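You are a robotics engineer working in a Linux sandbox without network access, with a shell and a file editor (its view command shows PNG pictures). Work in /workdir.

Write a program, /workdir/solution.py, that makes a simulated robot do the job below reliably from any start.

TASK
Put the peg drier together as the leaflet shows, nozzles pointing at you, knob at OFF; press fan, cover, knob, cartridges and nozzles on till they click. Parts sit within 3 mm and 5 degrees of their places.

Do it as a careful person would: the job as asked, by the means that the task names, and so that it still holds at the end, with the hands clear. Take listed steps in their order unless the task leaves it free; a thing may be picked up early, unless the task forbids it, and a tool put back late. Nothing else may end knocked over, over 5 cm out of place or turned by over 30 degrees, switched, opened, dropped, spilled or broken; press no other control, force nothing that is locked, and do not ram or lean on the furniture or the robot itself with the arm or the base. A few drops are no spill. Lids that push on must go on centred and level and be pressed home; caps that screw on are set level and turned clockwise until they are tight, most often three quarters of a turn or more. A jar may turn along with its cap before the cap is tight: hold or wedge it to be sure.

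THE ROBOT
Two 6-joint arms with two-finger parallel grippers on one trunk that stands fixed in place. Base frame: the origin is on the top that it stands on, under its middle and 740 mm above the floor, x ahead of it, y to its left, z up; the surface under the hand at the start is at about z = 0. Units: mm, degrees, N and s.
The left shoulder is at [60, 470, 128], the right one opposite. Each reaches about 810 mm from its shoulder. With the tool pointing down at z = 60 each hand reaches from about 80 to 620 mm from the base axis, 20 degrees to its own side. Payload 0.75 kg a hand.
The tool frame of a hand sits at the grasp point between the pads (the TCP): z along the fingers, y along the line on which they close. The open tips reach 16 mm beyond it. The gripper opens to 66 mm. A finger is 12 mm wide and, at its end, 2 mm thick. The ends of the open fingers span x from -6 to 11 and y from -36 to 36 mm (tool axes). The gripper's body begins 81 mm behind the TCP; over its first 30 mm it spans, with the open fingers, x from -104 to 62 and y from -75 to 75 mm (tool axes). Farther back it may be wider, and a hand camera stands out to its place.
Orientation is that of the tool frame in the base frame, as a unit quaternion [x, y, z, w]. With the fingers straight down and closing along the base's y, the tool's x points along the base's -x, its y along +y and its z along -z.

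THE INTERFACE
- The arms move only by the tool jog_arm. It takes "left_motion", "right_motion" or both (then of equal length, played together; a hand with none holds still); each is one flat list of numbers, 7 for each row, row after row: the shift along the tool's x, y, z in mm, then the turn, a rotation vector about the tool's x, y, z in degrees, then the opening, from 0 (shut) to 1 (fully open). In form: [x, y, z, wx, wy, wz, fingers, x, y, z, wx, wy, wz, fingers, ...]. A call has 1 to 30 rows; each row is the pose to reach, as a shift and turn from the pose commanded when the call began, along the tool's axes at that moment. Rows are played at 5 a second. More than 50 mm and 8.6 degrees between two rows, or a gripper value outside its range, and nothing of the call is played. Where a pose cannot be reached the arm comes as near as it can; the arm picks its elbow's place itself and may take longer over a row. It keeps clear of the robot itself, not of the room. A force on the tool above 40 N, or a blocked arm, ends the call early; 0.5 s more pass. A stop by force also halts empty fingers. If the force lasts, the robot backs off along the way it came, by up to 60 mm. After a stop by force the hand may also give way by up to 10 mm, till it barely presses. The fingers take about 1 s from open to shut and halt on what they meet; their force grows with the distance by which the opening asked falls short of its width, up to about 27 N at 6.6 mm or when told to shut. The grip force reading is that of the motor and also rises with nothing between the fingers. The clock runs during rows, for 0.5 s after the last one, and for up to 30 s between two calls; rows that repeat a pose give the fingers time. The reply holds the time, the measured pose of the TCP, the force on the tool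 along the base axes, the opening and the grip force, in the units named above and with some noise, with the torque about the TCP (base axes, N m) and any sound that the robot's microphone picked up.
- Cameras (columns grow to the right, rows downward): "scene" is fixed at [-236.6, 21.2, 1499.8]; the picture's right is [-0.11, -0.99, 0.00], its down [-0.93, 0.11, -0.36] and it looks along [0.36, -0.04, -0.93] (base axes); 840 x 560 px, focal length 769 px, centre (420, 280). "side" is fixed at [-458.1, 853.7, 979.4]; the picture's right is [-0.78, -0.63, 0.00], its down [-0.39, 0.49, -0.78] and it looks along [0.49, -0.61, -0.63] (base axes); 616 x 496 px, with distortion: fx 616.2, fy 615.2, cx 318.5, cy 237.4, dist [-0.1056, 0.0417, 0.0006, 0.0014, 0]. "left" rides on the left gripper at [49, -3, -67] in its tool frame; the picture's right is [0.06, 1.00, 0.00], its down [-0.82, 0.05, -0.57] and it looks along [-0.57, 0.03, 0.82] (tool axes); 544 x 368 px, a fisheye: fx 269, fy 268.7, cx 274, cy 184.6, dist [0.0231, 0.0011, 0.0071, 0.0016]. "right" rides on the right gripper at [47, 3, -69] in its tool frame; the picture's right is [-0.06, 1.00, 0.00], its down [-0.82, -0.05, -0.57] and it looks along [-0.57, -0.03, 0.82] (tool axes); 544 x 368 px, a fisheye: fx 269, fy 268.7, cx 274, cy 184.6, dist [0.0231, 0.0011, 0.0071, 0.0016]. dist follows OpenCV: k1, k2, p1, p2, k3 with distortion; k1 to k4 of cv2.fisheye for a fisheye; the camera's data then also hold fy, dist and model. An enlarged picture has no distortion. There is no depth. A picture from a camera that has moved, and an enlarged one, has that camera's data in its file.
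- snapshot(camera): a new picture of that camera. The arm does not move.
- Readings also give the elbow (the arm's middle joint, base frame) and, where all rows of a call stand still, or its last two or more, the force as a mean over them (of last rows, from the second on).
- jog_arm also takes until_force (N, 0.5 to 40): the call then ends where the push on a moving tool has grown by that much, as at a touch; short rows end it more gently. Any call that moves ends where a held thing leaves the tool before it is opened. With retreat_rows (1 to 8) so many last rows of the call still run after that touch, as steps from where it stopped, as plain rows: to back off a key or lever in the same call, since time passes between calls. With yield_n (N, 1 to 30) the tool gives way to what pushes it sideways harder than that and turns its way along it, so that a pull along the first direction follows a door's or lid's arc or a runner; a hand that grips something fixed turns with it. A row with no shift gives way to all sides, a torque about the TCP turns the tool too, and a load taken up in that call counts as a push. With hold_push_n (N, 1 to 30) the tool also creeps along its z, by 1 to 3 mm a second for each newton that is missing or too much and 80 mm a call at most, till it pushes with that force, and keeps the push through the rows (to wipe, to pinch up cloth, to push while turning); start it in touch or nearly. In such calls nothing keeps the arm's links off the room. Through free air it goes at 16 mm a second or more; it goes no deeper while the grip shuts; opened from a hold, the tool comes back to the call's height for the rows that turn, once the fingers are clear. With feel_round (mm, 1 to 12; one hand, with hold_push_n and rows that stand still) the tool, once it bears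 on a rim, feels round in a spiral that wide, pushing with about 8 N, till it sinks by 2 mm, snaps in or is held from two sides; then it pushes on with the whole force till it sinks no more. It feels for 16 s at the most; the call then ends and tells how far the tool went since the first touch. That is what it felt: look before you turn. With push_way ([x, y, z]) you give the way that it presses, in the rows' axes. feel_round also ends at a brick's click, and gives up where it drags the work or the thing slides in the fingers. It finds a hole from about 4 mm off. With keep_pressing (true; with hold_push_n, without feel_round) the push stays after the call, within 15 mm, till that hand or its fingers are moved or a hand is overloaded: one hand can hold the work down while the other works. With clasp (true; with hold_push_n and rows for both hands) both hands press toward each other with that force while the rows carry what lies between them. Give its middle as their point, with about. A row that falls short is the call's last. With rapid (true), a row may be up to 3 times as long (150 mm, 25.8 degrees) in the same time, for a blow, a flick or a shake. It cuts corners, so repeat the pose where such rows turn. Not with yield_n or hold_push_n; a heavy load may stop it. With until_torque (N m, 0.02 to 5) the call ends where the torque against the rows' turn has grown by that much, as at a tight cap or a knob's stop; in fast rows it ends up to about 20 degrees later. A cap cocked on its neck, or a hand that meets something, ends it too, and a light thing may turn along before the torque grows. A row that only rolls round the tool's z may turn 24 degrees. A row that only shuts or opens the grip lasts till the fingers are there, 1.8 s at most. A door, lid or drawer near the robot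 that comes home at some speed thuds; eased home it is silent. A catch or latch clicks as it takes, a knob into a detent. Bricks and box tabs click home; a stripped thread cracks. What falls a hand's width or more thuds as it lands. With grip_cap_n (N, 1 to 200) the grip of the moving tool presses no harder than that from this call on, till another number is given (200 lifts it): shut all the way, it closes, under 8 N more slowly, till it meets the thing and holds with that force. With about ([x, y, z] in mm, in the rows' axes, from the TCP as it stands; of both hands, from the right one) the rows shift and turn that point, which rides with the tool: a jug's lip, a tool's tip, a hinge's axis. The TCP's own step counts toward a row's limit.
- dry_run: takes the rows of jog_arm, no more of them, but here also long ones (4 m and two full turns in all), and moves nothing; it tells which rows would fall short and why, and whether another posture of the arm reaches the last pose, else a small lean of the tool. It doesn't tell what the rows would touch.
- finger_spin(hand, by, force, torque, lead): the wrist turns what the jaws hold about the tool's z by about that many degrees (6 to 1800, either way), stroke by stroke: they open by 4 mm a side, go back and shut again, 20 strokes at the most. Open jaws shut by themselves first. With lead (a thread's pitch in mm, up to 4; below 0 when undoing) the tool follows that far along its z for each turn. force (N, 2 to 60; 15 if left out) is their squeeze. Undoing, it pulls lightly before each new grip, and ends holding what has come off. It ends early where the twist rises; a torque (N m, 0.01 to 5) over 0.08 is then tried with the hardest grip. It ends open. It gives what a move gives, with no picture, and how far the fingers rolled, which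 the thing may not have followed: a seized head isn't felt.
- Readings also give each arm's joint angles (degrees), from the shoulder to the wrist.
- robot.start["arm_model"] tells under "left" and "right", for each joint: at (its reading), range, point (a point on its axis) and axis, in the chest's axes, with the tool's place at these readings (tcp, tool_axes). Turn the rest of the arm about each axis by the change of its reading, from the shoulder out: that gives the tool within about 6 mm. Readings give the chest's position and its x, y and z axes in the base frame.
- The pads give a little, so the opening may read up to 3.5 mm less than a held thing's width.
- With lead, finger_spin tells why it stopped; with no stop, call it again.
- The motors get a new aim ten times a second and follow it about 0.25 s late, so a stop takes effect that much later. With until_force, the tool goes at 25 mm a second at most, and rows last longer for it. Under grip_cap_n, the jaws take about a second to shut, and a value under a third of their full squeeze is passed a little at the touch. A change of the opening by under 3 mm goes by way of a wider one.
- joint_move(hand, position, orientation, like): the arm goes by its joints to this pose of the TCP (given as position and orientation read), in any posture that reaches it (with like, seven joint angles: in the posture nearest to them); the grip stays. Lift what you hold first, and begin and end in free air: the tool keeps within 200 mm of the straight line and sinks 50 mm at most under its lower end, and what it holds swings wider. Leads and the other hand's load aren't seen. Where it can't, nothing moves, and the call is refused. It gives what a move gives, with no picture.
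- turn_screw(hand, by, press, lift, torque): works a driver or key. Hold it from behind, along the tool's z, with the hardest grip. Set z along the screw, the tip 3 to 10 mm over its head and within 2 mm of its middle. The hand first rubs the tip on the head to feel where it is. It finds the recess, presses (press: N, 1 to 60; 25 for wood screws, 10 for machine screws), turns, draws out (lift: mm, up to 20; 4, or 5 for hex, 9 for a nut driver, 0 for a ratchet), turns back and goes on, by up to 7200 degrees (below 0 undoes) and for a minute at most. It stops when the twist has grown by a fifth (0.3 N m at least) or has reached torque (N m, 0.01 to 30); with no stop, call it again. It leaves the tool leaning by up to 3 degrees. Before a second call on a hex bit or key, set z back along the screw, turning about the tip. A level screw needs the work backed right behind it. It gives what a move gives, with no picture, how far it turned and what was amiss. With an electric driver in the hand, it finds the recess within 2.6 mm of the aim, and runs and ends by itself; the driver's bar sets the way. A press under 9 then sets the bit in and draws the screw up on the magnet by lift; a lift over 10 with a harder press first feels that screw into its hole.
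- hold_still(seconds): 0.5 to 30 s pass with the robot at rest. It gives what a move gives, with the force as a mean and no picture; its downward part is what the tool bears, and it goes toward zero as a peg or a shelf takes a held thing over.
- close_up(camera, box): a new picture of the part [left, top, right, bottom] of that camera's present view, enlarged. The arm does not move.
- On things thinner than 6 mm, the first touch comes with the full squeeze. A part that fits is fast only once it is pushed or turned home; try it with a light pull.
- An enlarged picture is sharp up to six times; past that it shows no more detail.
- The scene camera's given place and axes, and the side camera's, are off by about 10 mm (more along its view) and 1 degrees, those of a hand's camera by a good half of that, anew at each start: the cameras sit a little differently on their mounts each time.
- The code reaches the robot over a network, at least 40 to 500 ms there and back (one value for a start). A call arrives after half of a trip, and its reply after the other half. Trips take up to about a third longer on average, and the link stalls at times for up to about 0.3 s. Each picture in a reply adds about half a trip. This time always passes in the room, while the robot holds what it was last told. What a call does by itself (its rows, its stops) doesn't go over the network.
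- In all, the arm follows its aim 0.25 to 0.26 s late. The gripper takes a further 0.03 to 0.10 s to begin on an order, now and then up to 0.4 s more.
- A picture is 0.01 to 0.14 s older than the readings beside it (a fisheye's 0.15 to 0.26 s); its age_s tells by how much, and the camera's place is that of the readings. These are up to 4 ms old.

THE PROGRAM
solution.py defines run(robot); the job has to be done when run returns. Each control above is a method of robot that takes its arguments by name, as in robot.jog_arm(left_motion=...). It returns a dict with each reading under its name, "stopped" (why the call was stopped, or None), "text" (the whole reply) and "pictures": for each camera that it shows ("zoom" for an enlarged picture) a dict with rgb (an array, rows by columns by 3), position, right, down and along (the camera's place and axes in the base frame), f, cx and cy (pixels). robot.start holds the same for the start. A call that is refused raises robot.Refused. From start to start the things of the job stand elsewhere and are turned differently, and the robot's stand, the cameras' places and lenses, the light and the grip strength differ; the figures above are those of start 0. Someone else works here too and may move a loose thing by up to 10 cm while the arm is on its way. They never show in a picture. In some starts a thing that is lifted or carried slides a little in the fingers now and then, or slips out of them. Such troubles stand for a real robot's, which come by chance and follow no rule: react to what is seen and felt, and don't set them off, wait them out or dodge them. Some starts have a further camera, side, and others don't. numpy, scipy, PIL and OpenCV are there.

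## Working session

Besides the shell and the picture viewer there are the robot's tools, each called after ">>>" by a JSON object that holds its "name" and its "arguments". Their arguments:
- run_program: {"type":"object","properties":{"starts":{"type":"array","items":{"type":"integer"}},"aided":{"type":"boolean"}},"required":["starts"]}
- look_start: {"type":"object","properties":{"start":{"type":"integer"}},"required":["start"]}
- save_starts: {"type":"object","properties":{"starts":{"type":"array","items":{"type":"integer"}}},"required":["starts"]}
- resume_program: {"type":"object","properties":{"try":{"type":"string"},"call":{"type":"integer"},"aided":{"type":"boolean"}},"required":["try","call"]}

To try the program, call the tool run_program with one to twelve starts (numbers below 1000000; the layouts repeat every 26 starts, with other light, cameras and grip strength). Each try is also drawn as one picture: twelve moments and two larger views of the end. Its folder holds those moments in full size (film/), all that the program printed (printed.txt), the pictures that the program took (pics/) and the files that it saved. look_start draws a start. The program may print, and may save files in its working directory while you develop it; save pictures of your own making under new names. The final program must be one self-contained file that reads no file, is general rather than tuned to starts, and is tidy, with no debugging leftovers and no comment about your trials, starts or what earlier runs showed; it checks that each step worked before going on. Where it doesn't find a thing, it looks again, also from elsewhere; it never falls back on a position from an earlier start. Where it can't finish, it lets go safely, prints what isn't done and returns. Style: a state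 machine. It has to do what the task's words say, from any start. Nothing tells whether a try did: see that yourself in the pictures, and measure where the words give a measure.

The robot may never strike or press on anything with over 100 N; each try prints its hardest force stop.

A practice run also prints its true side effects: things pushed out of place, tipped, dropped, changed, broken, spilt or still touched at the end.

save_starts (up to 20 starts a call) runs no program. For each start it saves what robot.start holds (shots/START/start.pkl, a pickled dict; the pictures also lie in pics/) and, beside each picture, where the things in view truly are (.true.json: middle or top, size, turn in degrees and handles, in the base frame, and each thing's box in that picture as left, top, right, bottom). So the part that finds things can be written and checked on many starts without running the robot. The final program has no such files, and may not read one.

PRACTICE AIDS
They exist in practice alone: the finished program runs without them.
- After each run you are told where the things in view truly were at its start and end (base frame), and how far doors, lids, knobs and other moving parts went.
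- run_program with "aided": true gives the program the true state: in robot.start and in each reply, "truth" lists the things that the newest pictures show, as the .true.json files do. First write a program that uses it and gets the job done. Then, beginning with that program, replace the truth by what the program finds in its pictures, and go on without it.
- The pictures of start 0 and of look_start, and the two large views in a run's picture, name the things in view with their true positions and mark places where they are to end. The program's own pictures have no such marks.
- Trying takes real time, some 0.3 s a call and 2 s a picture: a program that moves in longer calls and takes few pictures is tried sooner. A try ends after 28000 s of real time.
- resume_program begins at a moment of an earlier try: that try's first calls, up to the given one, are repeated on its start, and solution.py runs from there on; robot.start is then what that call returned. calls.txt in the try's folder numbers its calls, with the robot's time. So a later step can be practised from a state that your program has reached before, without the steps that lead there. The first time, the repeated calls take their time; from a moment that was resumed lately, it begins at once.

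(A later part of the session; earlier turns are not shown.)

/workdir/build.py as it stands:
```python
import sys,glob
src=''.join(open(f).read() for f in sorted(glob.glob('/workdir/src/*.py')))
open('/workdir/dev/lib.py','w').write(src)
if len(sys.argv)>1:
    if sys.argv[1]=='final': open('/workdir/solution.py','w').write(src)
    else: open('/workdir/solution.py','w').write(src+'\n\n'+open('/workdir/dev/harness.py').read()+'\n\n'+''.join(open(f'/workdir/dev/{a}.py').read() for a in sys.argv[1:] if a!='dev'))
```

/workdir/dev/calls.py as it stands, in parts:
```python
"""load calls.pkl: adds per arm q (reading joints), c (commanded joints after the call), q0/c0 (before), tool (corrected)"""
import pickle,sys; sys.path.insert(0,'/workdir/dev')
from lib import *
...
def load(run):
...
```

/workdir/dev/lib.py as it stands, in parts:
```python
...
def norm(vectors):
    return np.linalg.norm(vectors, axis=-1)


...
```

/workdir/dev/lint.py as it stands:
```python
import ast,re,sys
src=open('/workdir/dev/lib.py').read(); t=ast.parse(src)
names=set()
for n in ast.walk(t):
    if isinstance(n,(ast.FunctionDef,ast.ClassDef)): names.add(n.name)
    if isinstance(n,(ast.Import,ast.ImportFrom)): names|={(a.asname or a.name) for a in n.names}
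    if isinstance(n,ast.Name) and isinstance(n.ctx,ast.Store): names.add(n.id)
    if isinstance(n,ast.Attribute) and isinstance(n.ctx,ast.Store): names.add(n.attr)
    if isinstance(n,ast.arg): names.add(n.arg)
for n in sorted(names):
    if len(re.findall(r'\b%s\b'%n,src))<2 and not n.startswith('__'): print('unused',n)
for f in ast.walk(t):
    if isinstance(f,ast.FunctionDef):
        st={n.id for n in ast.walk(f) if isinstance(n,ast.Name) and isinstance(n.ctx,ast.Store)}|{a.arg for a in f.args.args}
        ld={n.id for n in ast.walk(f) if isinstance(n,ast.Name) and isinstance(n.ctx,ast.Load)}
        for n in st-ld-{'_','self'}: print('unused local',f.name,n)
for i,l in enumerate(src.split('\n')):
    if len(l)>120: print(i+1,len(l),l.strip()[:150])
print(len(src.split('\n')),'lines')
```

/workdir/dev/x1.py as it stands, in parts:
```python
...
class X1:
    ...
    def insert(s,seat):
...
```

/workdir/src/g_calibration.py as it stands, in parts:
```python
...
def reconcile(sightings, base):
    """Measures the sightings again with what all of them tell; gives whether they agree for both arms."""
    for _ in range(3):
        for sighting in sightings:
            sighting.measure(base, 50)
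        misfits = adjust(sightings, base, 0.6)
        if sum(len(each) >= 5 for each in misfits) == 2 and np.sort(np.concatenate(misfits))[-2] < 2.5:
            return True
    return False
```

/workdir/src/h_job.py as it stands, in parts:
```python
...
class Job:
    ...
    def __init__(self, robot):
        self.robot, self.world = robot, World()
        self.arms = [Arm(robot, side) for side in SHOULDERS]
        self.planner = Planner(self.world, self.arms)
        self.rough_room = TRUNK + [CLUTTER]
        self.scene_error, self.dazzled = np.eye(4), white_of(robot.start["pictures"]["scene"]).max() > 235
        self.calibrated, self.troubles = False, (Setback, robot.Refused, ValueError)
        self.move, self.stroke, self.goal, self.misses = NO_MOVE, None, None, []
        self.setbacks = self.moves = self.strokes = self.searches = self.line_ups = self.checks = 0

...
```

```bash
cd /workdir && export OMP_NUM_THREADS=1 && python - <<'E'
import sys; sys.path.insert(0,'/workdir/dev'); from ed import sub
sub('src/g_calibration.py','[-2] < 2.5:','[-2] < 5:')
sub('src/h_job.py','.max() > 235','.max() > 225')
E
for x in 226:995 330:1209; do n=${x%:*}; c=${x#*:}; grep -B7 -A3 "SETBACK a pose" runs/030_start$n/log.txt | cut -c1-210; grep -A1 "^#$c " runs/030_start$n/texts.txt | cut -c1-420; done
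python - <<'E'
import sys; sys.path.insert(0,'/workdir/dev')
from calls import *
np.set_printoptions(precision=1,linewidth=200)
for run,n in (('030_start226',176),('030_start330',166),('030_start1',145),('030_start1',194),('030_start243',188)):
    rows=load(run); k=[r['n'] for r in rows if r['state']=='turn_base' and r['n']<=n and 'left_motion' in r['args'] and 'right_motion' in r['args'] and r['n']>n-25]
    print(run,len(k),[(r['reply']['left_opening'],r['reply']['right_opening'],int(norm(np.array(r['reply']['left_ft_force'][:2]))),int(r['reply']['left_ft_force'][2])) for r in rows if r['n'] in k[-5:]])
E
```

```text
    opening 32.3
SET_DOWN #983 t=1478
    fit 0988_fit_held_nozzle a=0.82 [ 0.84 -0.05 -1.82  0.28  0.16 -0.97]
      ease #990 miss [ 0.05 -0.43 -1.08] rot [-0.02  0.22 -0.17] F [-2. -9.  6.]
      touch(0) #990-994 [3.92 2.41 1.61 1.51 1.71] off [ 0.05 -0.43] [-0.05  0.75] F [-1. -9.  6.]
   ! right hand out of reach, approached as far as the arm can: row 2 (row 2: the arm would meet the robot's body; short by 5.0 mm and 1.0 degrees)
      press(3,) #995 miss [0.1 0.2 0. ] rot [-0. -0.  0.] F [-1. -8.  5.]
  SETBACK a pose was out of reach #995
RECOVER #995 t=1500
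SURVEY #998 t=1504
    missing [] base [315.96  30.85  62.  ] -90.3
#995 jog_arm {'right_motion': (2, [5.024, 1.161, -0.999, 0.239, 1.327, -0.02, 0.0])}
time_s: 1500.1 | right hand out of reach, approached as far as the arm can: row 2 (row 2: the arm would meet the robot's body; short by 5.0 mm and 1.0 degrees)
SET_DOWN #1192 t=1617
    fit 1197_fit_held_nozzle a=0.79 [ 1.32 -0.11 -1.43  0.3  -0.37 -0.95]
    fit 1201_fit_held_nozzle a=0.82 [ 0.33 -0.02 -0.67  0.1   0.86  0.27]
      ease #1203 miss [-0.9  -0.17 -0.25] rot [-0.34 -0.05  0.22] F [-2. -7.  5.]
      touch(0) #1203-1208 [4.75 3.12 1.93 2.08 2.08 2.08] off [-0.9  -0.17] [-0.79  1.18] F [-1. -9.  7.]
   ! right hand out of reach, approached as far as the arm can: row 2 (row 2: the arm would meet the robot's body; short by 4.0 mm and 1.0 degrees)
      press(3,) #1209 miss [ 0.33  0.76 -0.31] rot [ 0.2  -0.16 -0.03] F [-1. -5.  6.]
  SETBACK a pose was out of reach #1209
RECOVER #1209 t=1643
SURVEY #1212 t=1647
    missing [] base [315.85  32.17  62.  ] -91.6
#1209 jog_arm {'right_motion': (2, [3.817, 0.301, -1.595, 0.159, 1.11, 0.05, 0.0])}
time_s: 1643.4 | right hand out of reach, approached as far as the arm can: row 2 (row 2: the arm would meet the robot's body; short by 4.0 mm and 1.0 degrees)
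030_start226 10 [(34.1, 33.1, 18, 0), (34.1, 32.8, 19, 0), (33.9, 33.1, 11, 7), (33.1, 33.4, 15, 5), (0.0, 33.4, 0, 0)]
030_start330 10 [(33.7, 33.8, 18, -1), (33.7, 33.8, 19, -1), (33.7, 33.8, 11, -1), (33.3, 33.8, 18, 2), (0.2, 33.7, 1, -1)]
030_start1 16 [(32.7, 33.1, 22, 2), (32.7, 33.1, 18, 0), (32.7, 32.7, 22, 2), (32.6, 33.0, 22, 0), (0.0, 33.0, 2, 0)]
030_start1 15 [(32.7, 32.9, 12, 2), (32.7, 33.0, 13, 1), (32.7, 33.0, 13, 4), (32.9, 33.0, 10, 0), (33.2, 0.1, 2, 0)]
030_start243 19 [(33.6, 33.9, 11, 0), (33.5, 33.8, 13, 0), (33.5, 33.9, 14, 0), (33.7, 33.9, 13, 1), (0.0, 33.8, 6, 3)]
```

```bash
cd /workdir && export OMP_NUM_THREADS=1 && python build.py dev && python dev/lint.py; wc -l src/*.py solution.py
```

```text
unused approach
unused calibrate
unused check
unused correct
unused examine
unused give_up
unused inspect
unused line_up
unused pick
unused plan
unused survey
unused turn_base
2264 lines
   154 src/a_geometry.py
   189 src/b_models.py
   253 src/c_vision.py
   430 src/d_arm.py
   238 src/e_survey.py
   334 src/f_plan.py
    76 src/g_calibration.py
   589 src/h_job.py
  2368 solution.py
  4631 total
```

```bash
cd /workdir && cat src/a_geometry.py src/b_models.py src/c_vision.py
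```

```text
"""Assembles the peg shoe drier with two soft arms, guided by the cameras.

The arms are first calibrated against the drier's base. Each part is then found by fitting its shape
to the edges in pictures, picked up, measured again in the hand, lined up with its seat, pressed home
and checked. Units are mm, degrees and N; a pose is a 4 x 4 matrix in the robot's base frame.
"""
import re
from contextlib import suppress
from dataclasses import dataclass, replace
from enum import Enum, auto
from itertools import product
from operator import attrgetter, itemgetter

import cv2
import numpy as np
from scipy.optimize import least_squares, linear_sum_assignment
from scipy.sparse.csgraph import dijkstra
from scipy.spatial import ConvexHull
from scipy.spatial.transform import Rotation


# ---------------------------------------------------------------- poses and convex bodies

X, Y, Z = 0, 1, 2
inv = np.linalg.inv


def norm(vectors):
    return np.linalg.norm(vectors, axis=-1)


def unit(vectors):
    return vectors / (norm(vectors)[..., None] + 1e-12)


def wrap(degrees, period=360):
    return (degrees + period / 2) % period - period / 2


def shift(x=0.0, y=0.0, z=0.0):
    pose = np.tile(np.eye(4), np.broadcast(x, y, z).shape + (1, 1))
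    pose[..., X, 3], pose[..., Y, 3], pose[..., Z, 3] = x, y, z
    return pose


def turn(axis, degrees):
    angle = np.radians(degrees)
    pose = np.tile(np.eye(4), np.shape(angle) + (1, 1))
    i, j = (axis + 1) % 3, (axis + 2) % 3
    pose[..., i, i] = pose[..., j, j] = np.cos(angle)
    pose[..., j, i], pose[..., i, j] = np.sin(angle), -np.sin(angle)
    return pose


def pose_of(motion):
    """The pose for a shift and a rotation vector, given as six numbers."""
    motion = np.asarray(motion, float)
    pose = shift(*motion.T[:3])
    pose[..., :3, :3] = Rotation.from_rotvec(motion[..., 3:], degrees=True).as_matrix()
    return pose


def motion_of(pose):
    spin = Rotation.from_matrix(pose[..., :3, :3]).as_rotvec(degrees=True)
    return np.concatenate([pose[..., :3, 3], spin], -1)


def carry(pose, points):
    return np.asarray(points) @ np.swapaxes(pose[..., :3, :3], -1, -2) + pose[..., None, :3, 3]


def place_of(pose):
    return pose[..., :3, 3]


def yaw_of(pose):
    return np.degrees(np.arctan2(pose[..., Y, X], pose[..., X, X]))


def tilt_of(pose):
    return np.degrees(np.arccos(np.clip(pose[..., Z, Z], -1, 1)))


def level(pose, height):
    """The pose set upright at the given height."""
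    return shift(pose[X, 3], pose[Y, 3], height) @ turn(Z, yaw_of(pose))


class Solid:
    """A convex body, kept as its corners and its bounding planes."""

    def __init__(self, corners, planes=None):
        self.corners = np.asarray(corners, float)
        if planes is None:
            planes = np.unique(ConvexHull(self.corners).equations.round(4), axis=0)
        self.planes = planes
        self.low, self.high = self.corners.min(0), self.corners.max(0)

    def at(self, pose):
        return Solid(carry(pose, self.corners), self.planes @ inv(pose))

    def grown(self, margin):
        middle = self.corners.mean(0)
        return Solid(self.corners + margin * np.sign(self.corners - middle), self.planes - [0, 0, 0, margin])

    def heights(self, points):
        """How far the points lie outside each of the planes."""
        return points @ self.planes[:, :3].T + self.planes[:, 3]

    def hides(self, eye, points, margin):
        """Which points lie behind this body, grown by the margin, as seen from the eye."""
        start, end = self.heights(eye) - margin, self.heights(points) - margin
        crossing = start / (start - end + 1e-12)
        enter = np.where(start > 0, np.where(end < 0, crossing, np.inf), 0).max(1)
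        leave = np.where((start <= 0) & (end > 0), crossing, 1).min(1)
        return enter < leave

    def beads(self):
        """Balls (x, y, z, radius) that fill the body's bounding box."""
        radius = (self.high - self.low).min() / 2
        counts = np.ceil((self.high - self.low - 2 * radius) / (1.3 * radius) + 0.8).astype(int)
        rows = [np.linspace(a + radius, b - radius, n) for a, b, n in zip(self.low, self.high, counts)]
        return np.array([(*centre, 1.25 * radius) for centre in product(*rows)])


def block(xs, ys, zs):
    return Solid(list(product(xs, ys, zs)))


def ring(radius, height=0.0, count=36):
    angle = (np.arange(count) + 0.3) * 2 * np.pi / count
    return np.stack([radius * np.cos(angle), radius * np.sin(angle), np.full(count, float(height))], 1)


def lathe(*profile):
    """The round body through the given (radius, height) pairs."""
    return Solid(np.vstack([ring(radius, height) for radius, height in profile]))


def clearance(centres, radii, solids, limit):
    """The least gap between each set of balls (..., n, 3) and the solids, up to the limit."""
    points = centres.reshape(-1, 3)
    radii = np.broadcast_to(radii, centres.shape[:-1]).ravel()
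    gaps = np.full(len(points), float(limit))
    reach = limit + radii.max()
    low, high = points.min(0) - reach, points.max(0) + reach
    for solid in solids:
        if (solid.high > low).all() and (solid.low < high).all():
            beyond = np.maximum(solid.low - points, points - solid.high)
            beyond = np.maximum(np.maximum(beyond[:, X], beyond[:, Y]), beyond[:, Z])
            near = np.flatnonzero(beyond - radii < gaps)
            distance = np.maximum(solid.heights(points[near]).max(1), beyond[near])
            gaps[near] = np.minimum(gaps[near], distance - radii[near])
    return gaps.reshape(centres.shape[:-1]).min(-1)


# ---------------------------------------------------------------- shapes of the parts

def mark(points, across, sight=(-1.0, 1.0)):
    """Edge points on an upward face: place, way from strong to weak, face normal and range of sight."""
    count = len(points)
    return np.hstack([points, across, np.tile([0, 0, 1.0], (count, 1)), np.tile(sight, (count, 1))])


def circle(x, y, z, radius, outward=1, sight=(-1.0, 1.0)):
    ways = ring(1.0, count=int(np.clip(2.5 * radius, 20, 44)))
    return mark([x, y, z] + radius * ways, outward * ways, sight)


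def rectangle(x, y, z, half_x, half_y, outward=1, sight=(-1.0, 1.0), spacing=2.5):
    points, ways = [], []
    for side, (depth, length) in enumerate([(half_x, half_y), (half_y, half_x)] * 2):
        pose = shift(x, y, z) @ turn(Z, 90 * side)
        along = np.linspace(-0.85, 0.85, max(2, int(2 * length / spacing))) * length
        points += [carry(pose, [(depth, a, 0) for a in along])]
        ways += [outward * pose[:3, X]] * len(along)
    return mark(np.vstack(points), np.array(ways), sight)


def posed(pose, marks):
    spin = pose[:3, :3].T
    return np.hstack([carry(pose, marks[:, :3]), marks[:, 3:6] @ spin, marks[:, 6:9] @ spin, marks[:, 9:]])


class Model:
    """A thing's shape, with its origin under its middle: convex bodies, and edges that show on them.

    `shade` names the picture channel in which the outline shows; `marks` maps channels to further edges.
    `period` is the turn after which it looks the same (0 if round). `lies` gives the ways it can lie on its
    side and `propped` the ways it may lean on something, each as a spin about its own axis and a tilt.
    """

    def __init__(self, name, shade, solids, period=360, lies=(), propped=(), **marks):
        self.name, self.shade, self.solids, self.period = name, shade, solids, period
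        self.marks = {channel: np.vstack(edges) for channel, edges in marks.items()}
        self.corners = np.vstack([solid.corners for solid in solids])
        low, high = self.corners.min(0), self.corners.max(0)
        self.middle, self.height, self.radius = (low + high) / 2, high[Z], norm(high - low) / 2
        self.beads = np.vstack([solid.beads() for solid in solids])
        self.rests = [self.resting(turn(Y, tilt) @ turn(Z, spin)) for spin, tilt in [(0, 0), *lies, *propped]]
        self.lies = self.rests[1:1 + len(lies)]

    def resting(self, pose, floor=0.0, place=(0, 0)):
        """The pose moved so that the thing touches the floor with its middle over the place."""
        x, y = place - carry(pose, [self.middle])[0, :2]
        return shift(x, y, floor - carry(pose, self.corners)[:, Z].min()) @ pose


def rounded_block(half_x, half_y, height, edge):
    cuts = [(a, b, c) for a, b, c in product((0, edge), repeat=3) if a + b + c == 2 * edge]
    return Solid([(i * (half_x - a), j * (half_y - b), height / 2 + k * (height / 2 - c))
                  for a, b, c in cuts for i, j, k in product((-1, 1), repeat=3)])


def nozzle_model():
    """A cup that tapers along a curve to a mouth, which looks along -y."""
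    ahead, heights, leans, radii = np.array([(-0.4, 28.1, -1, 15.65), (0.9, 38.7, 11, 15.75), (3.15, 46.15, 18, 15.65),
                                             (7.5, 54.7, 24, 15), (13, 61.25, 42.5, 14.3), (19.8, 68.2, 42.5, 13.2),
                                             (30.15, 76.05, 51.6, 11.8)]).T
    poses = shift(0, -ahead, heights) @ turn(X, leans)
    rings = [carry(pose, ring(radius, count=24)) for pose, radius in zip(poses, radii)]
    solids = [lathe((16.62, 0), (16.62, 29.8))] + [Solid(np.vstack(pair)) for pair in zip(rings, rings[1:])]
    return Model("nozzle", "orange", solids, lies=[(11, 90), (169, 90), (270, 105)],
                 bright=[posed(poses[-1], circle(0, 0, 0.1, 8.87, -1))])


DECK = 62.0
SOCKETS = [(-120, 50), (-120, -50), (120, 50), (120, -50)]
BAYS = [(-58.1, -4.5), (58.1, -4.5)]
WELL, PIN = (0, 45), (0, -52)
LABELS = np.array([(-30.5, -52, 0), (30.5, -52, 0), (0, -82.5, 0), (0, -21, 0)])


def base_model():
    """The base, with its origin on the deck and its front toward -y."""
    far, near = (0.2, 1), (-1, -0.25)
    solids = [block((-160, 160), (-95, 95), (-DECK, 0)), lathe((3, 0), (3, 10)).at(shift(*PIN))]
    edges = [rectangle(0, 0, 0, 160, 95, -1, (0.02, 1), 6), circle(*WELL, 0, 26.2, -1, far)]
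    for x, y in SOCKETS:
        solids += [lathe((16.5, 0), (16.5, 7)).at(shift(x, y))]
        edges += [circle(x, y, 7, 16.5, 1, far), circle(x, y, 7, 13.3, -1, (-0.3, 1)), circle(x, y, 0, 16.5, -1, near)]
    for x, y in BAYS:
        solids += [block((x - 12, x + 12), (y - 18.5, y + 18.5), (0, 14))]
        edges += [rectangle(x, y, 14, 12, 18.5, 1, far, 4), rectangle(x, y, 14, 9.5, 15.5, -1, far, 4),
                  rectangle(x, y, 0, 12, 18.5, -1, near, 4)]
    return Model("base", None, solids, bright=edges)


def leaflet_model():
    """The leaflet on its wedge, with its origin under its lower edge."""
    face = shift(z=1) @ turn(X, 60)
    wedge = Solid([(x, y, z) for x in (-212, 212) for y, z in ((0, 0), (152, 265), (190, 265), (190, 0))])
    cells = np.array([(x, 184.5, 0) for x in range(-95, 200, 8)])
    prints = [rectangle(101, 45.5, 0, 57.5, 34.3, -1, spacing=5), mark(cells, np.tile([0, 1, 0], (len(cells), 1)))]
    return Model("leaflet", None, [wedge], any=[posed(face, rectangle(0, 152, 0, 211.5, 152, spacing=12))],
                 bright=[posed(face, marks) for marks in prints])


def rack_model():
    places = (-90, -30, 30, 90)
    solids = [block((-120, 120), (-70, 73), (0, 8)), block((-120, 120), (13, 73), (8, 32))]
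    solids += [lathe((11.5, 8), (11.5, 24)).at(shift(x, -40)) for x in places]
    return Model("rack", "wood", solids, bright=[circle(x, 43, 32, 14, -1) for x in places])


TABLE = Model("table", None, [block((-400, 400), (-600, 600), (-40, 0))],
              bright=[rectangle(0, 0, 0, 400, 600, spacing=12)])
LEAFLET, RACK, BASE = leaflet_model(), rack_model(), base_model()
COLLAR = Model("collar", None, [lathe((16.5, 0), (16.5, 7))], 0, teal=[circle(0, 0, 7, 16.5, -1, (0.15, 1))],
               bright=[circle(0, 0, 7, 13.3, -1, (-0.3, 1))])
FAN = Model("fan", "red", [lathe((21, 0), (21, 2.4)), lathe((6.9, 2.4), (6.9, 31), (6.2, 32))], 0, [(0, 116)])
FILTER = Model("filter", "any", [lathe((25.5, 0), (25.5, 26))], 0, [(0, 90)],
               bright=[circle(0, 0, 24.8, 10.9), circle(0, 0, 26, 25.5, -1)])
COVER = Model("cover", "teal", [lathe((29.55, 0), (29.55, 23.7), (28.6, 24.6))], 0, [(0, 90)],
              bright=[circle(0, 0, 25, r + 1.15 * way, -way) for r in (6.9, 11.9, 16.9, 21.9) for way in (-1, 1)])
CARTRIDGE = Model("cartridge", "green", [rounded_block(9.05, 15.05, 40, 0.6)], 180, [(0, 90), (90, 90)],
                  bright=[posed(turn(Z, side) @ turn(X, 90), rectangle(0, z, 9, 10.5, 1.05, -1, (-0.7, 0.7)))
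                          for side in (90, 270) for z in (21.3, 25.7, 30.0, 34.4)])
KNOB = Model("knob", "orange", [lathe((16.25, 0), (16.4, 16), (15.6, 19), (14.2, 20))], 360, [(0, 90)],
             orange=[rectangle(0, 8.3, 20, 1.65, 6.3, -1, spacing=0.8)])
TRAY = Model("tray", "teal", [block((-29, 29), (-85, 85), (0, 16))], 180,
             teal=[circle(0, y, 2, 17.5, -1) for y in (-50, 50)])
TUBE = Model("tube", "any", [lathe((12, 0), (13, 1.5), (13, 27)), lathe((21, 27), (21, 30)),
                             lathe((15.05, 30), (15.05, 145)), lathe((13.05, 145), (13.05, 160.2), (11, 162.5))],
             0, [(0, 93)], [(0, 65), (0, 115)], bright=[circle(0, 0, 163, 9.4, -1)])
NOZZLE = nozzle_model()


@dataclass(eq=False)
class Thing:
    model: Model
    pose: np.ndarray
    examined: bool = False

    def solids(self):
        return [solid.at(self.pose) for solid in self.model.solids]

    @property
    def middle(self):
        return carry(self.pose, [self.model.middle])[0]

    @property
    def upright(self):
        return tilt_of(self.pose) < 10

    @property
    def corners(self):
        return carry(self.pose, self.model.corners)

    def gap(self, solids):
        """The room between the thing and the solids, up to 40 mm; `pose` may hold several poses."""
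        return clearance(carry(self.pose, self.model.beads[:, :3]), self.model.beads[:, 3], solids, 40)


def solids_of(things):
    return [solid for thing in things for solid in thing.solids()]


@dataclass(eq=False)
class Seat:
    """A part's place on the base; `entry` is how far above it the part first meets something."""
    model: Model
    pose: np.ndarray
    entry: float
    clicks: bool
    filled: bool = False

    @property
    def slack(self):
        """The height up to which a part that goes no deeper counts as home."""
        return min(0.6 * self.entry, 8)


def leaflet_steps():
    """The seats in the leaflet's order, grouped into steps within which the order is free."""
    return [[Seat(FAN, shift(*WELL, -20), 12.5, True)],
            [Seat(FILTER, shift(*WELL, -7), 6, False)],
            [Seat(COVER, shift(*WELL), 19, True)],
            [Seat(CARTRIDGE, shift(*bay), 14, True) for bay in BAYS],
            [Seat(KNOB, shift(*PIN), 10, True)],
            [Seat(TRAY, shift(x), 7, False) for x in (-120, 120)],
            [Seat(TUBE, shift(*socket, -20), 27, False) for socket in SOCKETS],
            [Seat(NOZZLE, shift(*socket, 125), 18, True) for socket in SOCKETS]]


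# ---------------------------------------------------------------- fitting shapes to pictures

HUES = {"orange": (0.86, 0.51), "red": (1.0, 0.04), "green": (-0.7, 0.71), "teal": (-0.99, -0.1),
        "wood": (0.61, 0.79)}


def camera_pose(picture):
    axes = np.stack([picture["right"], picture["down"], picture["along"]], 1)
    pose = shift(*picture["position"])
    pose[:3, :3] = Rotation.from_matrix(axes).as_matrix()
    return pose


def white_of(picture):
    """The colour of the bright grey surfaces, which fill most of any wide picture."""
    pixels = picture["rgb"][::4, ::4].reshape(-1, 3).astype(np.float32)
    grey = pixels.mean(1)
    return np.median(pixels[(grey >= np.percentile(grey, 60)) & (grey <= np.percentile(grey, 90))], 0)


def sample(image, pixels):
    """The image's values at an array of pixels."""
    if not pixels.size:
        return np.zeros(pixels.shape[:2])
    x, y = pixels.astype(np.float32).transpose(2, 0, 1)
    return cv2.remap(image, x, y, cv2.INTER_LINEAR, borderMode=cv2.BORDER_CONSTANT)


class View:
    """An undistorted picture, the pose of its camera, and the bodies that may block its sight."""

    def __init__(self, rgb, f, centre, pose, screens=()):
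        self.rgb, self.f, self.centre, self.pose, self.screens = rgb, f, centre, pose, list(screens)
        self.size, self.channels = np.array(rgb.shape[1::-1]), {}
        self.known = cv2.erode(np.uint8(rgb[..., 0] > 0), np.ones((7, 7)), borderValue=0)

    @classmethod
    def of(cls, picture, pose, white):
        rgb = picture["rgb"].astype(np.float32) / white
        rgb = (cv2.GaussianBlur(rgb, (0, 0), 0.8) + 1e-3) * picture.get("known", 1)
        return cls(rgb, picture["f"], np.array([picture["cx"], picture["cy"]]) - 0.5, pose)

    def part(self, pixels, border, shrink=1.0):
        """The part of the view that holds the pixels, made smaller by a factor."""
        low, high = np.floor(pixels.min(0) - border), np.ceil(pixels.max(0) + border)
        rgb = cv2.warpAffine(self.rgb, np.column_stack([np.eye(2), -low]), (high - low).astype(int),
                             flags=cv2.INTER_NEAREST)
        rgb = cv2.resize(rgb, None, fx=shrink, fy=shrink, interpolation=cv2.INTER_AREA)
        return View(rgb, self.f * shrink, (self.centre - low + 0.5) * shrink - 0.5, self.pose, self.screens)

    @property
    def eye(self):
        return place_of(self.pose)

    def depths(self, points):
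        return np.maximum((points - self.eye) @ self.pose[:3, Z], 1.0)

    def pixels(self, points):
        return (points - self.eye) @ self.pose[:3, :2] * (self.f / self.depths(points))[..., None] + self.centre

    def shows(self, points):
        return sample(self.known, self.pixels(points)[None])[0] > 0

    def scale_at(self, point):
        """The size of a pixel there."""
        return self.depths(point) / self.f

    def point_at(self, pixel, height):
        """Where the line of sight through a pixel reaches the given height."""
        ray = self.pose[:3, :3] @ np.append((pixel - self.centre) / self.f, 1)
        return self.eye + ray * (height - self.eye[Z]) / min(ray[Z], -1e-3)

    def channel(self, name):
        """How strongly each pixel shows one of the hues, or else its brightness."""
        if name not in self.channels:
            red, green, blue = cv2.split(self.rgb)
            grey = (red + green + blue) / 3
            if name in HUES:
                u, v = HUES[name]
                along, across = (red - green) * u + (green - blue) * v, (red - green) * v - (green - blue) * u
                self.channels[name] = np.clip((along - 2 * np.abs(across)) / (grey + 0.1), 0, 0.7)
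            else:
                self.channels[name] = np.log(grey + 0.15)
        return self.channels[name]

    def silhouette(self, solids, border=0):
        """The pixels that the solids cover, and those within a border."""
        cover = np.zeros(self.size[::-1], np.uint8)
        for solid in solids:
            if self.depths(solid.corners).min() > 1:
                hull = cv2.convexHull(np.int32(self.pixels(solid.corners).clip(-1e5, 1e5) * 16))
                cv2.fillConvexPoly(cover, hull, 1, shift=4)
        return cv2.dilate(cover, np.ones((2 * int(border) + 1,) * 2)) > 0

    def hidden(self, points, solids, margin):
        """Which of the points lie behind any of the solids."""
        near = points + unit(self.eye - points) * (1 + 2 * max(margin, 0))
        low, high = np.minimum(points.min(0), self.eye) - margin, np.maximum(points.max(0), self.eye) + margin
        hidden = np.zeros(len(points), bool)
        for solid in solids:
            if (solid.high > low).all() and (solid.low < high).all():
                size = norm(solid.high - solid.low) / 2 + 2 * abs(margin)
                close = norm(np.cross((solid.high + solid.low) / 2 - self.eye, unit(near - self.eye))) < size
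                hidden[close] |= solid.hides(self.eye, near[close], margin)
        return hidden


def outline(view, model, pose):
    """Evenly spaced points on a thing's outline, and the outline's normals there."""
    cover = np.zeros(view.size[::-1], np.uint8)
    spacing = norm(np.ptp(view.pixels(carry(pose, model.corners)).clip(0, view.size), axis=0)) / 70 + 0.5
    points, tangents = [], []
    for solid in model.solids:
        corners = carry(pose, solid.corners)
        pixels = view.pixels(corners).clip(-1e4, 1e4)
        order = cv2.convexHull(pixels.astype(np.float32), returnPoints=False)[:, 0]
        cv2.fillConvexPoly(cover, (pixels[order] * 16).astype(np.int32), 1, shift=4)
        order = np.append(order, order[0])
        corners = corners[order]
        sides = np.diff(corners, axis=0)
        ends = np.append(0, norm(np.diff(pixels[order], axis=0)).cumsum())
        stations = np.arange(0.5, ends[-1], max(spacing, ends[-1] / 400))
        index = np.searchsorted(ends, stations) - 1
        points += [corners[index] + sides[index] * ((stations - ends[index]) / np.diff(ends)[index])[:, None]]
        tangents += [sides[index]]
    points = np.vstack(points)
    normals = unit(np.cross(np.vstack(tangents), points - view.eye))
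    outside = view.pixels(points) + 2 * unit(normals @ view.pose[:3, :2])
    free = sample(cover, outside[None])[0] == 0
    return points[free], normals[free]


def edges_of(view, model, pose, screened=True):
    """Yields the edges that should show, for each channel, as points and normals from strong to weak."""
    sets = [(model.shade, *outline(view, model, pose))] if model.shade else []
    for channel, marks in model.marks.items():
        points, across, facing, sight = np.hsplit(posed(pose, marks), [3, 6, 9])
        back = unit(view.eye - points)
        lean = (back * across).sum(1)
        seen = ((back * facing).sum(1) > 0.25) & (lean >= sight[:, 0]) & (lean <= sight[:, 1])
        sets += [(channel, points[seen], unit(np.cross(np.cross(facing, across), back))[seen])]
    for channel, points, normals in sets:
        seen = view.shows(points) if screened and len(points) else np.ones(len(points), bool)
        if screened and seen.any():
            seen[seen] = ~view.hidden(points[seen], view.screens, 1.5)
        if seen.any():
            yield channel, points[seen], normals[seen]


def match_edges(view, model, pose, reach):
    """For each edge point: place, normal, offset to the edge in the picture, its strength and mm per pixel."""
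    matches = [np.zeros((0, 9))]
    for channel, points, normals in edges_of(view, model, pose):
        ways = normals @ view.pose[:3, :2]
        scales = view.scale_at(points) * norm(ways)
        span = int(np.clip(reach / np.median(scales), 3, 60))
        steps = np.arange(-span - 2, span + 3)
        pixels = view.pixels(points)[:, None] + unit(ways)[:, None] * steps[:, None]
        profile = sample(view.channel(channel), pixels.clip(0, view.size - 1))
        drop = profile[:, :-2] - profile[:, 2:]
        if channel == "any":
            drop = np.abs(drop)
        before, peak, after = drop[:, :-2], drop[:, 1:-1], drop[:, 2:]
        steps = steps[2:-2]
        merit = np.sqrt(peak.clip(0)) * np.exp(-0.5 * (steps / (0.7 * span)) ** 2) * (peak >= before) * (peak >= after)
        best = np.arange(len(points)), merit.argmax(1)
        bend = np.minimum(before[best] - 2 * peak[best] + after[best], -1e-6)
        offsets = (steps[best[1]] + (0.5 * (before[best] - after[best]) / bend).clip(-0.5, 0.5)) * scales
        strength = (peak[best] / (0.08 if channel in HUES else 0.05) - 0.25).clip(0, 1) * (merit[best] > 0)
        matches += [np.column_stack([points, normals, offsets, strength, scales])]
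    return np.vstack(matches)


def converge(views, model, pivot, local, spread, reach, motion):
    """Matches edges and corrects the pose in turn, within an ever shorter reach."""
    prior, pose, agreement = np.diag(1 / spread ** 2), pivot @ pose_of(motion) @ local, 0.0
    for width in [*np.geomspace(reach, 1.0, 2 + int(np.log2(reach) * 1.5)), 1.0]:
        matches = np.vstack([match_edges(view, model, pose, width) for view in views])
        if len(matches) < 12:
            return pose, 0.0
        points, normals, (offsets, strength, scales) = matches[:, :3], matches[:, 3:6], matches[:, 6:].T
        normals = normals @ pivot[:3, :3]
        slopes = np.hstack([normals, np.radians(np.cross(carry(inv(pivot), points) - motion[:3], normals))])
        noise = np.hypot(0.15, 0.4 * scales)
        trust = strength / noise ** 2 * min(1.0, 40 * len(views) / len(matches))
        step = np.zeros(6)
        for slack in (1.0, 0.5, 0.3, 0.2):
            weights = trust / (1 + ((slopes @ step - offsets) / np.maximum(slack * width, 1.5 * noise)) ** 2) ** 2
            step = np.linalg.solve(slopes.T * weights @ slopes + prior, slopes.T @ (weights * offsets) - prior @ motion)
        motion = motion + step
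        pose = pivot @ pose_of(motion) @ local
        agreement = np.mean(strength * (np.abs(slopes @ step - offsets) < np.hypot(0.5, scales)))
    return pose, agreement


def best_of(fits):
    return max(fits, key=itemgetter(1))


def fit(views, model, pose, spread, reach, pivot=None, tries=5):
    """Moves a pose till the model's edges lie on those in the views; gives it, and the share that do.

    `spread` tells how far the pose may be off along and about the axes of `pivot`, which is upright and in
    the thing's middle if left out. Edges are first sought within `reach`, from up to `tries` first guesses.
    """
    if pivot is None:
        pivot = shift(*carry(pose, [model.middle])[0])
    spread, best = np.asarray(spread, float), (pose, 0.0)
    scatter = np.minimum(spread, [reach] * 3 + [np.degrees(reach / model.radius)] * 3)
    guesses = np.vstack([np.zeros(6), np.random.default_rng(0).normal(size=(tries - 1, 6)) * scatter * 0.7])
    for guess in guesses:
        best = best_of([best, converge(views, model, pivot, inv(pivot) @ pose, spread, reach, guess)])
        if best[1] > 0.93:
            break
    return best


def doubled(ways):
    """Directions in a picture with their angles doubled, so that opposite ones become the same."""
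    x, y = ways[..., X], ways[..., Y]
    return np.stack([x * x - y * y, 2 * x * y], -1) / (np.hypot(x, y)[..., None] + 1e-6)


def search(view, model, poses, radius, blanks=()):
    """Slides each pose over the table, up to `radius`, to where it fits best; gives them best first.

    Edges that lie on any of the solids in `blanks` do not count.
    """
    middles = carry(poses, [model.middle])[:, 0]
    scale = view.scale_at(middles[0])
    shrink = min(1.0, scale / np.clip(model.radius / 40, 0.8, 2.5))
    span = int(radius / scale * shrink) + 1
    corners = view.pixels(carry(poses, model.corners[::1 + len(model.corners) // 60])).reshape(-1, 2)
    small = view.part(corners.clip(-view.size / 2, 1.5 * view.size), (span + 4) / shrink, shrink)
    counted, fields, ranked = small.known & ~small.silhouette(blanks, 2), {}, []
    for pose, middle in zip(poses, middles):
        scores, count = np.zeros((2 * span + 1,) * 2), 0
        for channel, points, normals in edges_of(small, model, pose, screened=False):
            if channel not in fields:
                slope = np.dstack(np.gradient(cv2.GaussianBlur(small.channel(channel), (0, 0), 0.8))[::-1])
                fall = -slope * (counted / (norm(slope) + 0.025))[..., None]
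                fields[channel] = np.float32(doubled(fall) if channel == "any" else fall)
            stencil = np.zeros((*(small.size[::-1] - 2 * span), 2), np.float32)
            ways = unit(normals @ view.pose[:3, :2])
            x, y = (small.pixels(points).round() - span).clip(0, small.size - 2 * span - 1).astype(int).T
            np.add.at(stencil, (y, x), doubled(ways) if channel == "any" else ways)
            scores, count = scores + cv2.matchTemplate(fields[channel], stencil, cv2.TM_CCORR), count + len(points)
        _, best, _, slide = cv2.minMaxLoc(scores)
        moved = small.point_at(small.pixels(middle) + slide - span, middle[Z])
        ranked += [(best / (count + 20), shift(*(moved - middle)) @ pose)]
    return [pose for _, pose in sorted(ranked, key=lambda entry: -entry[0])]
```

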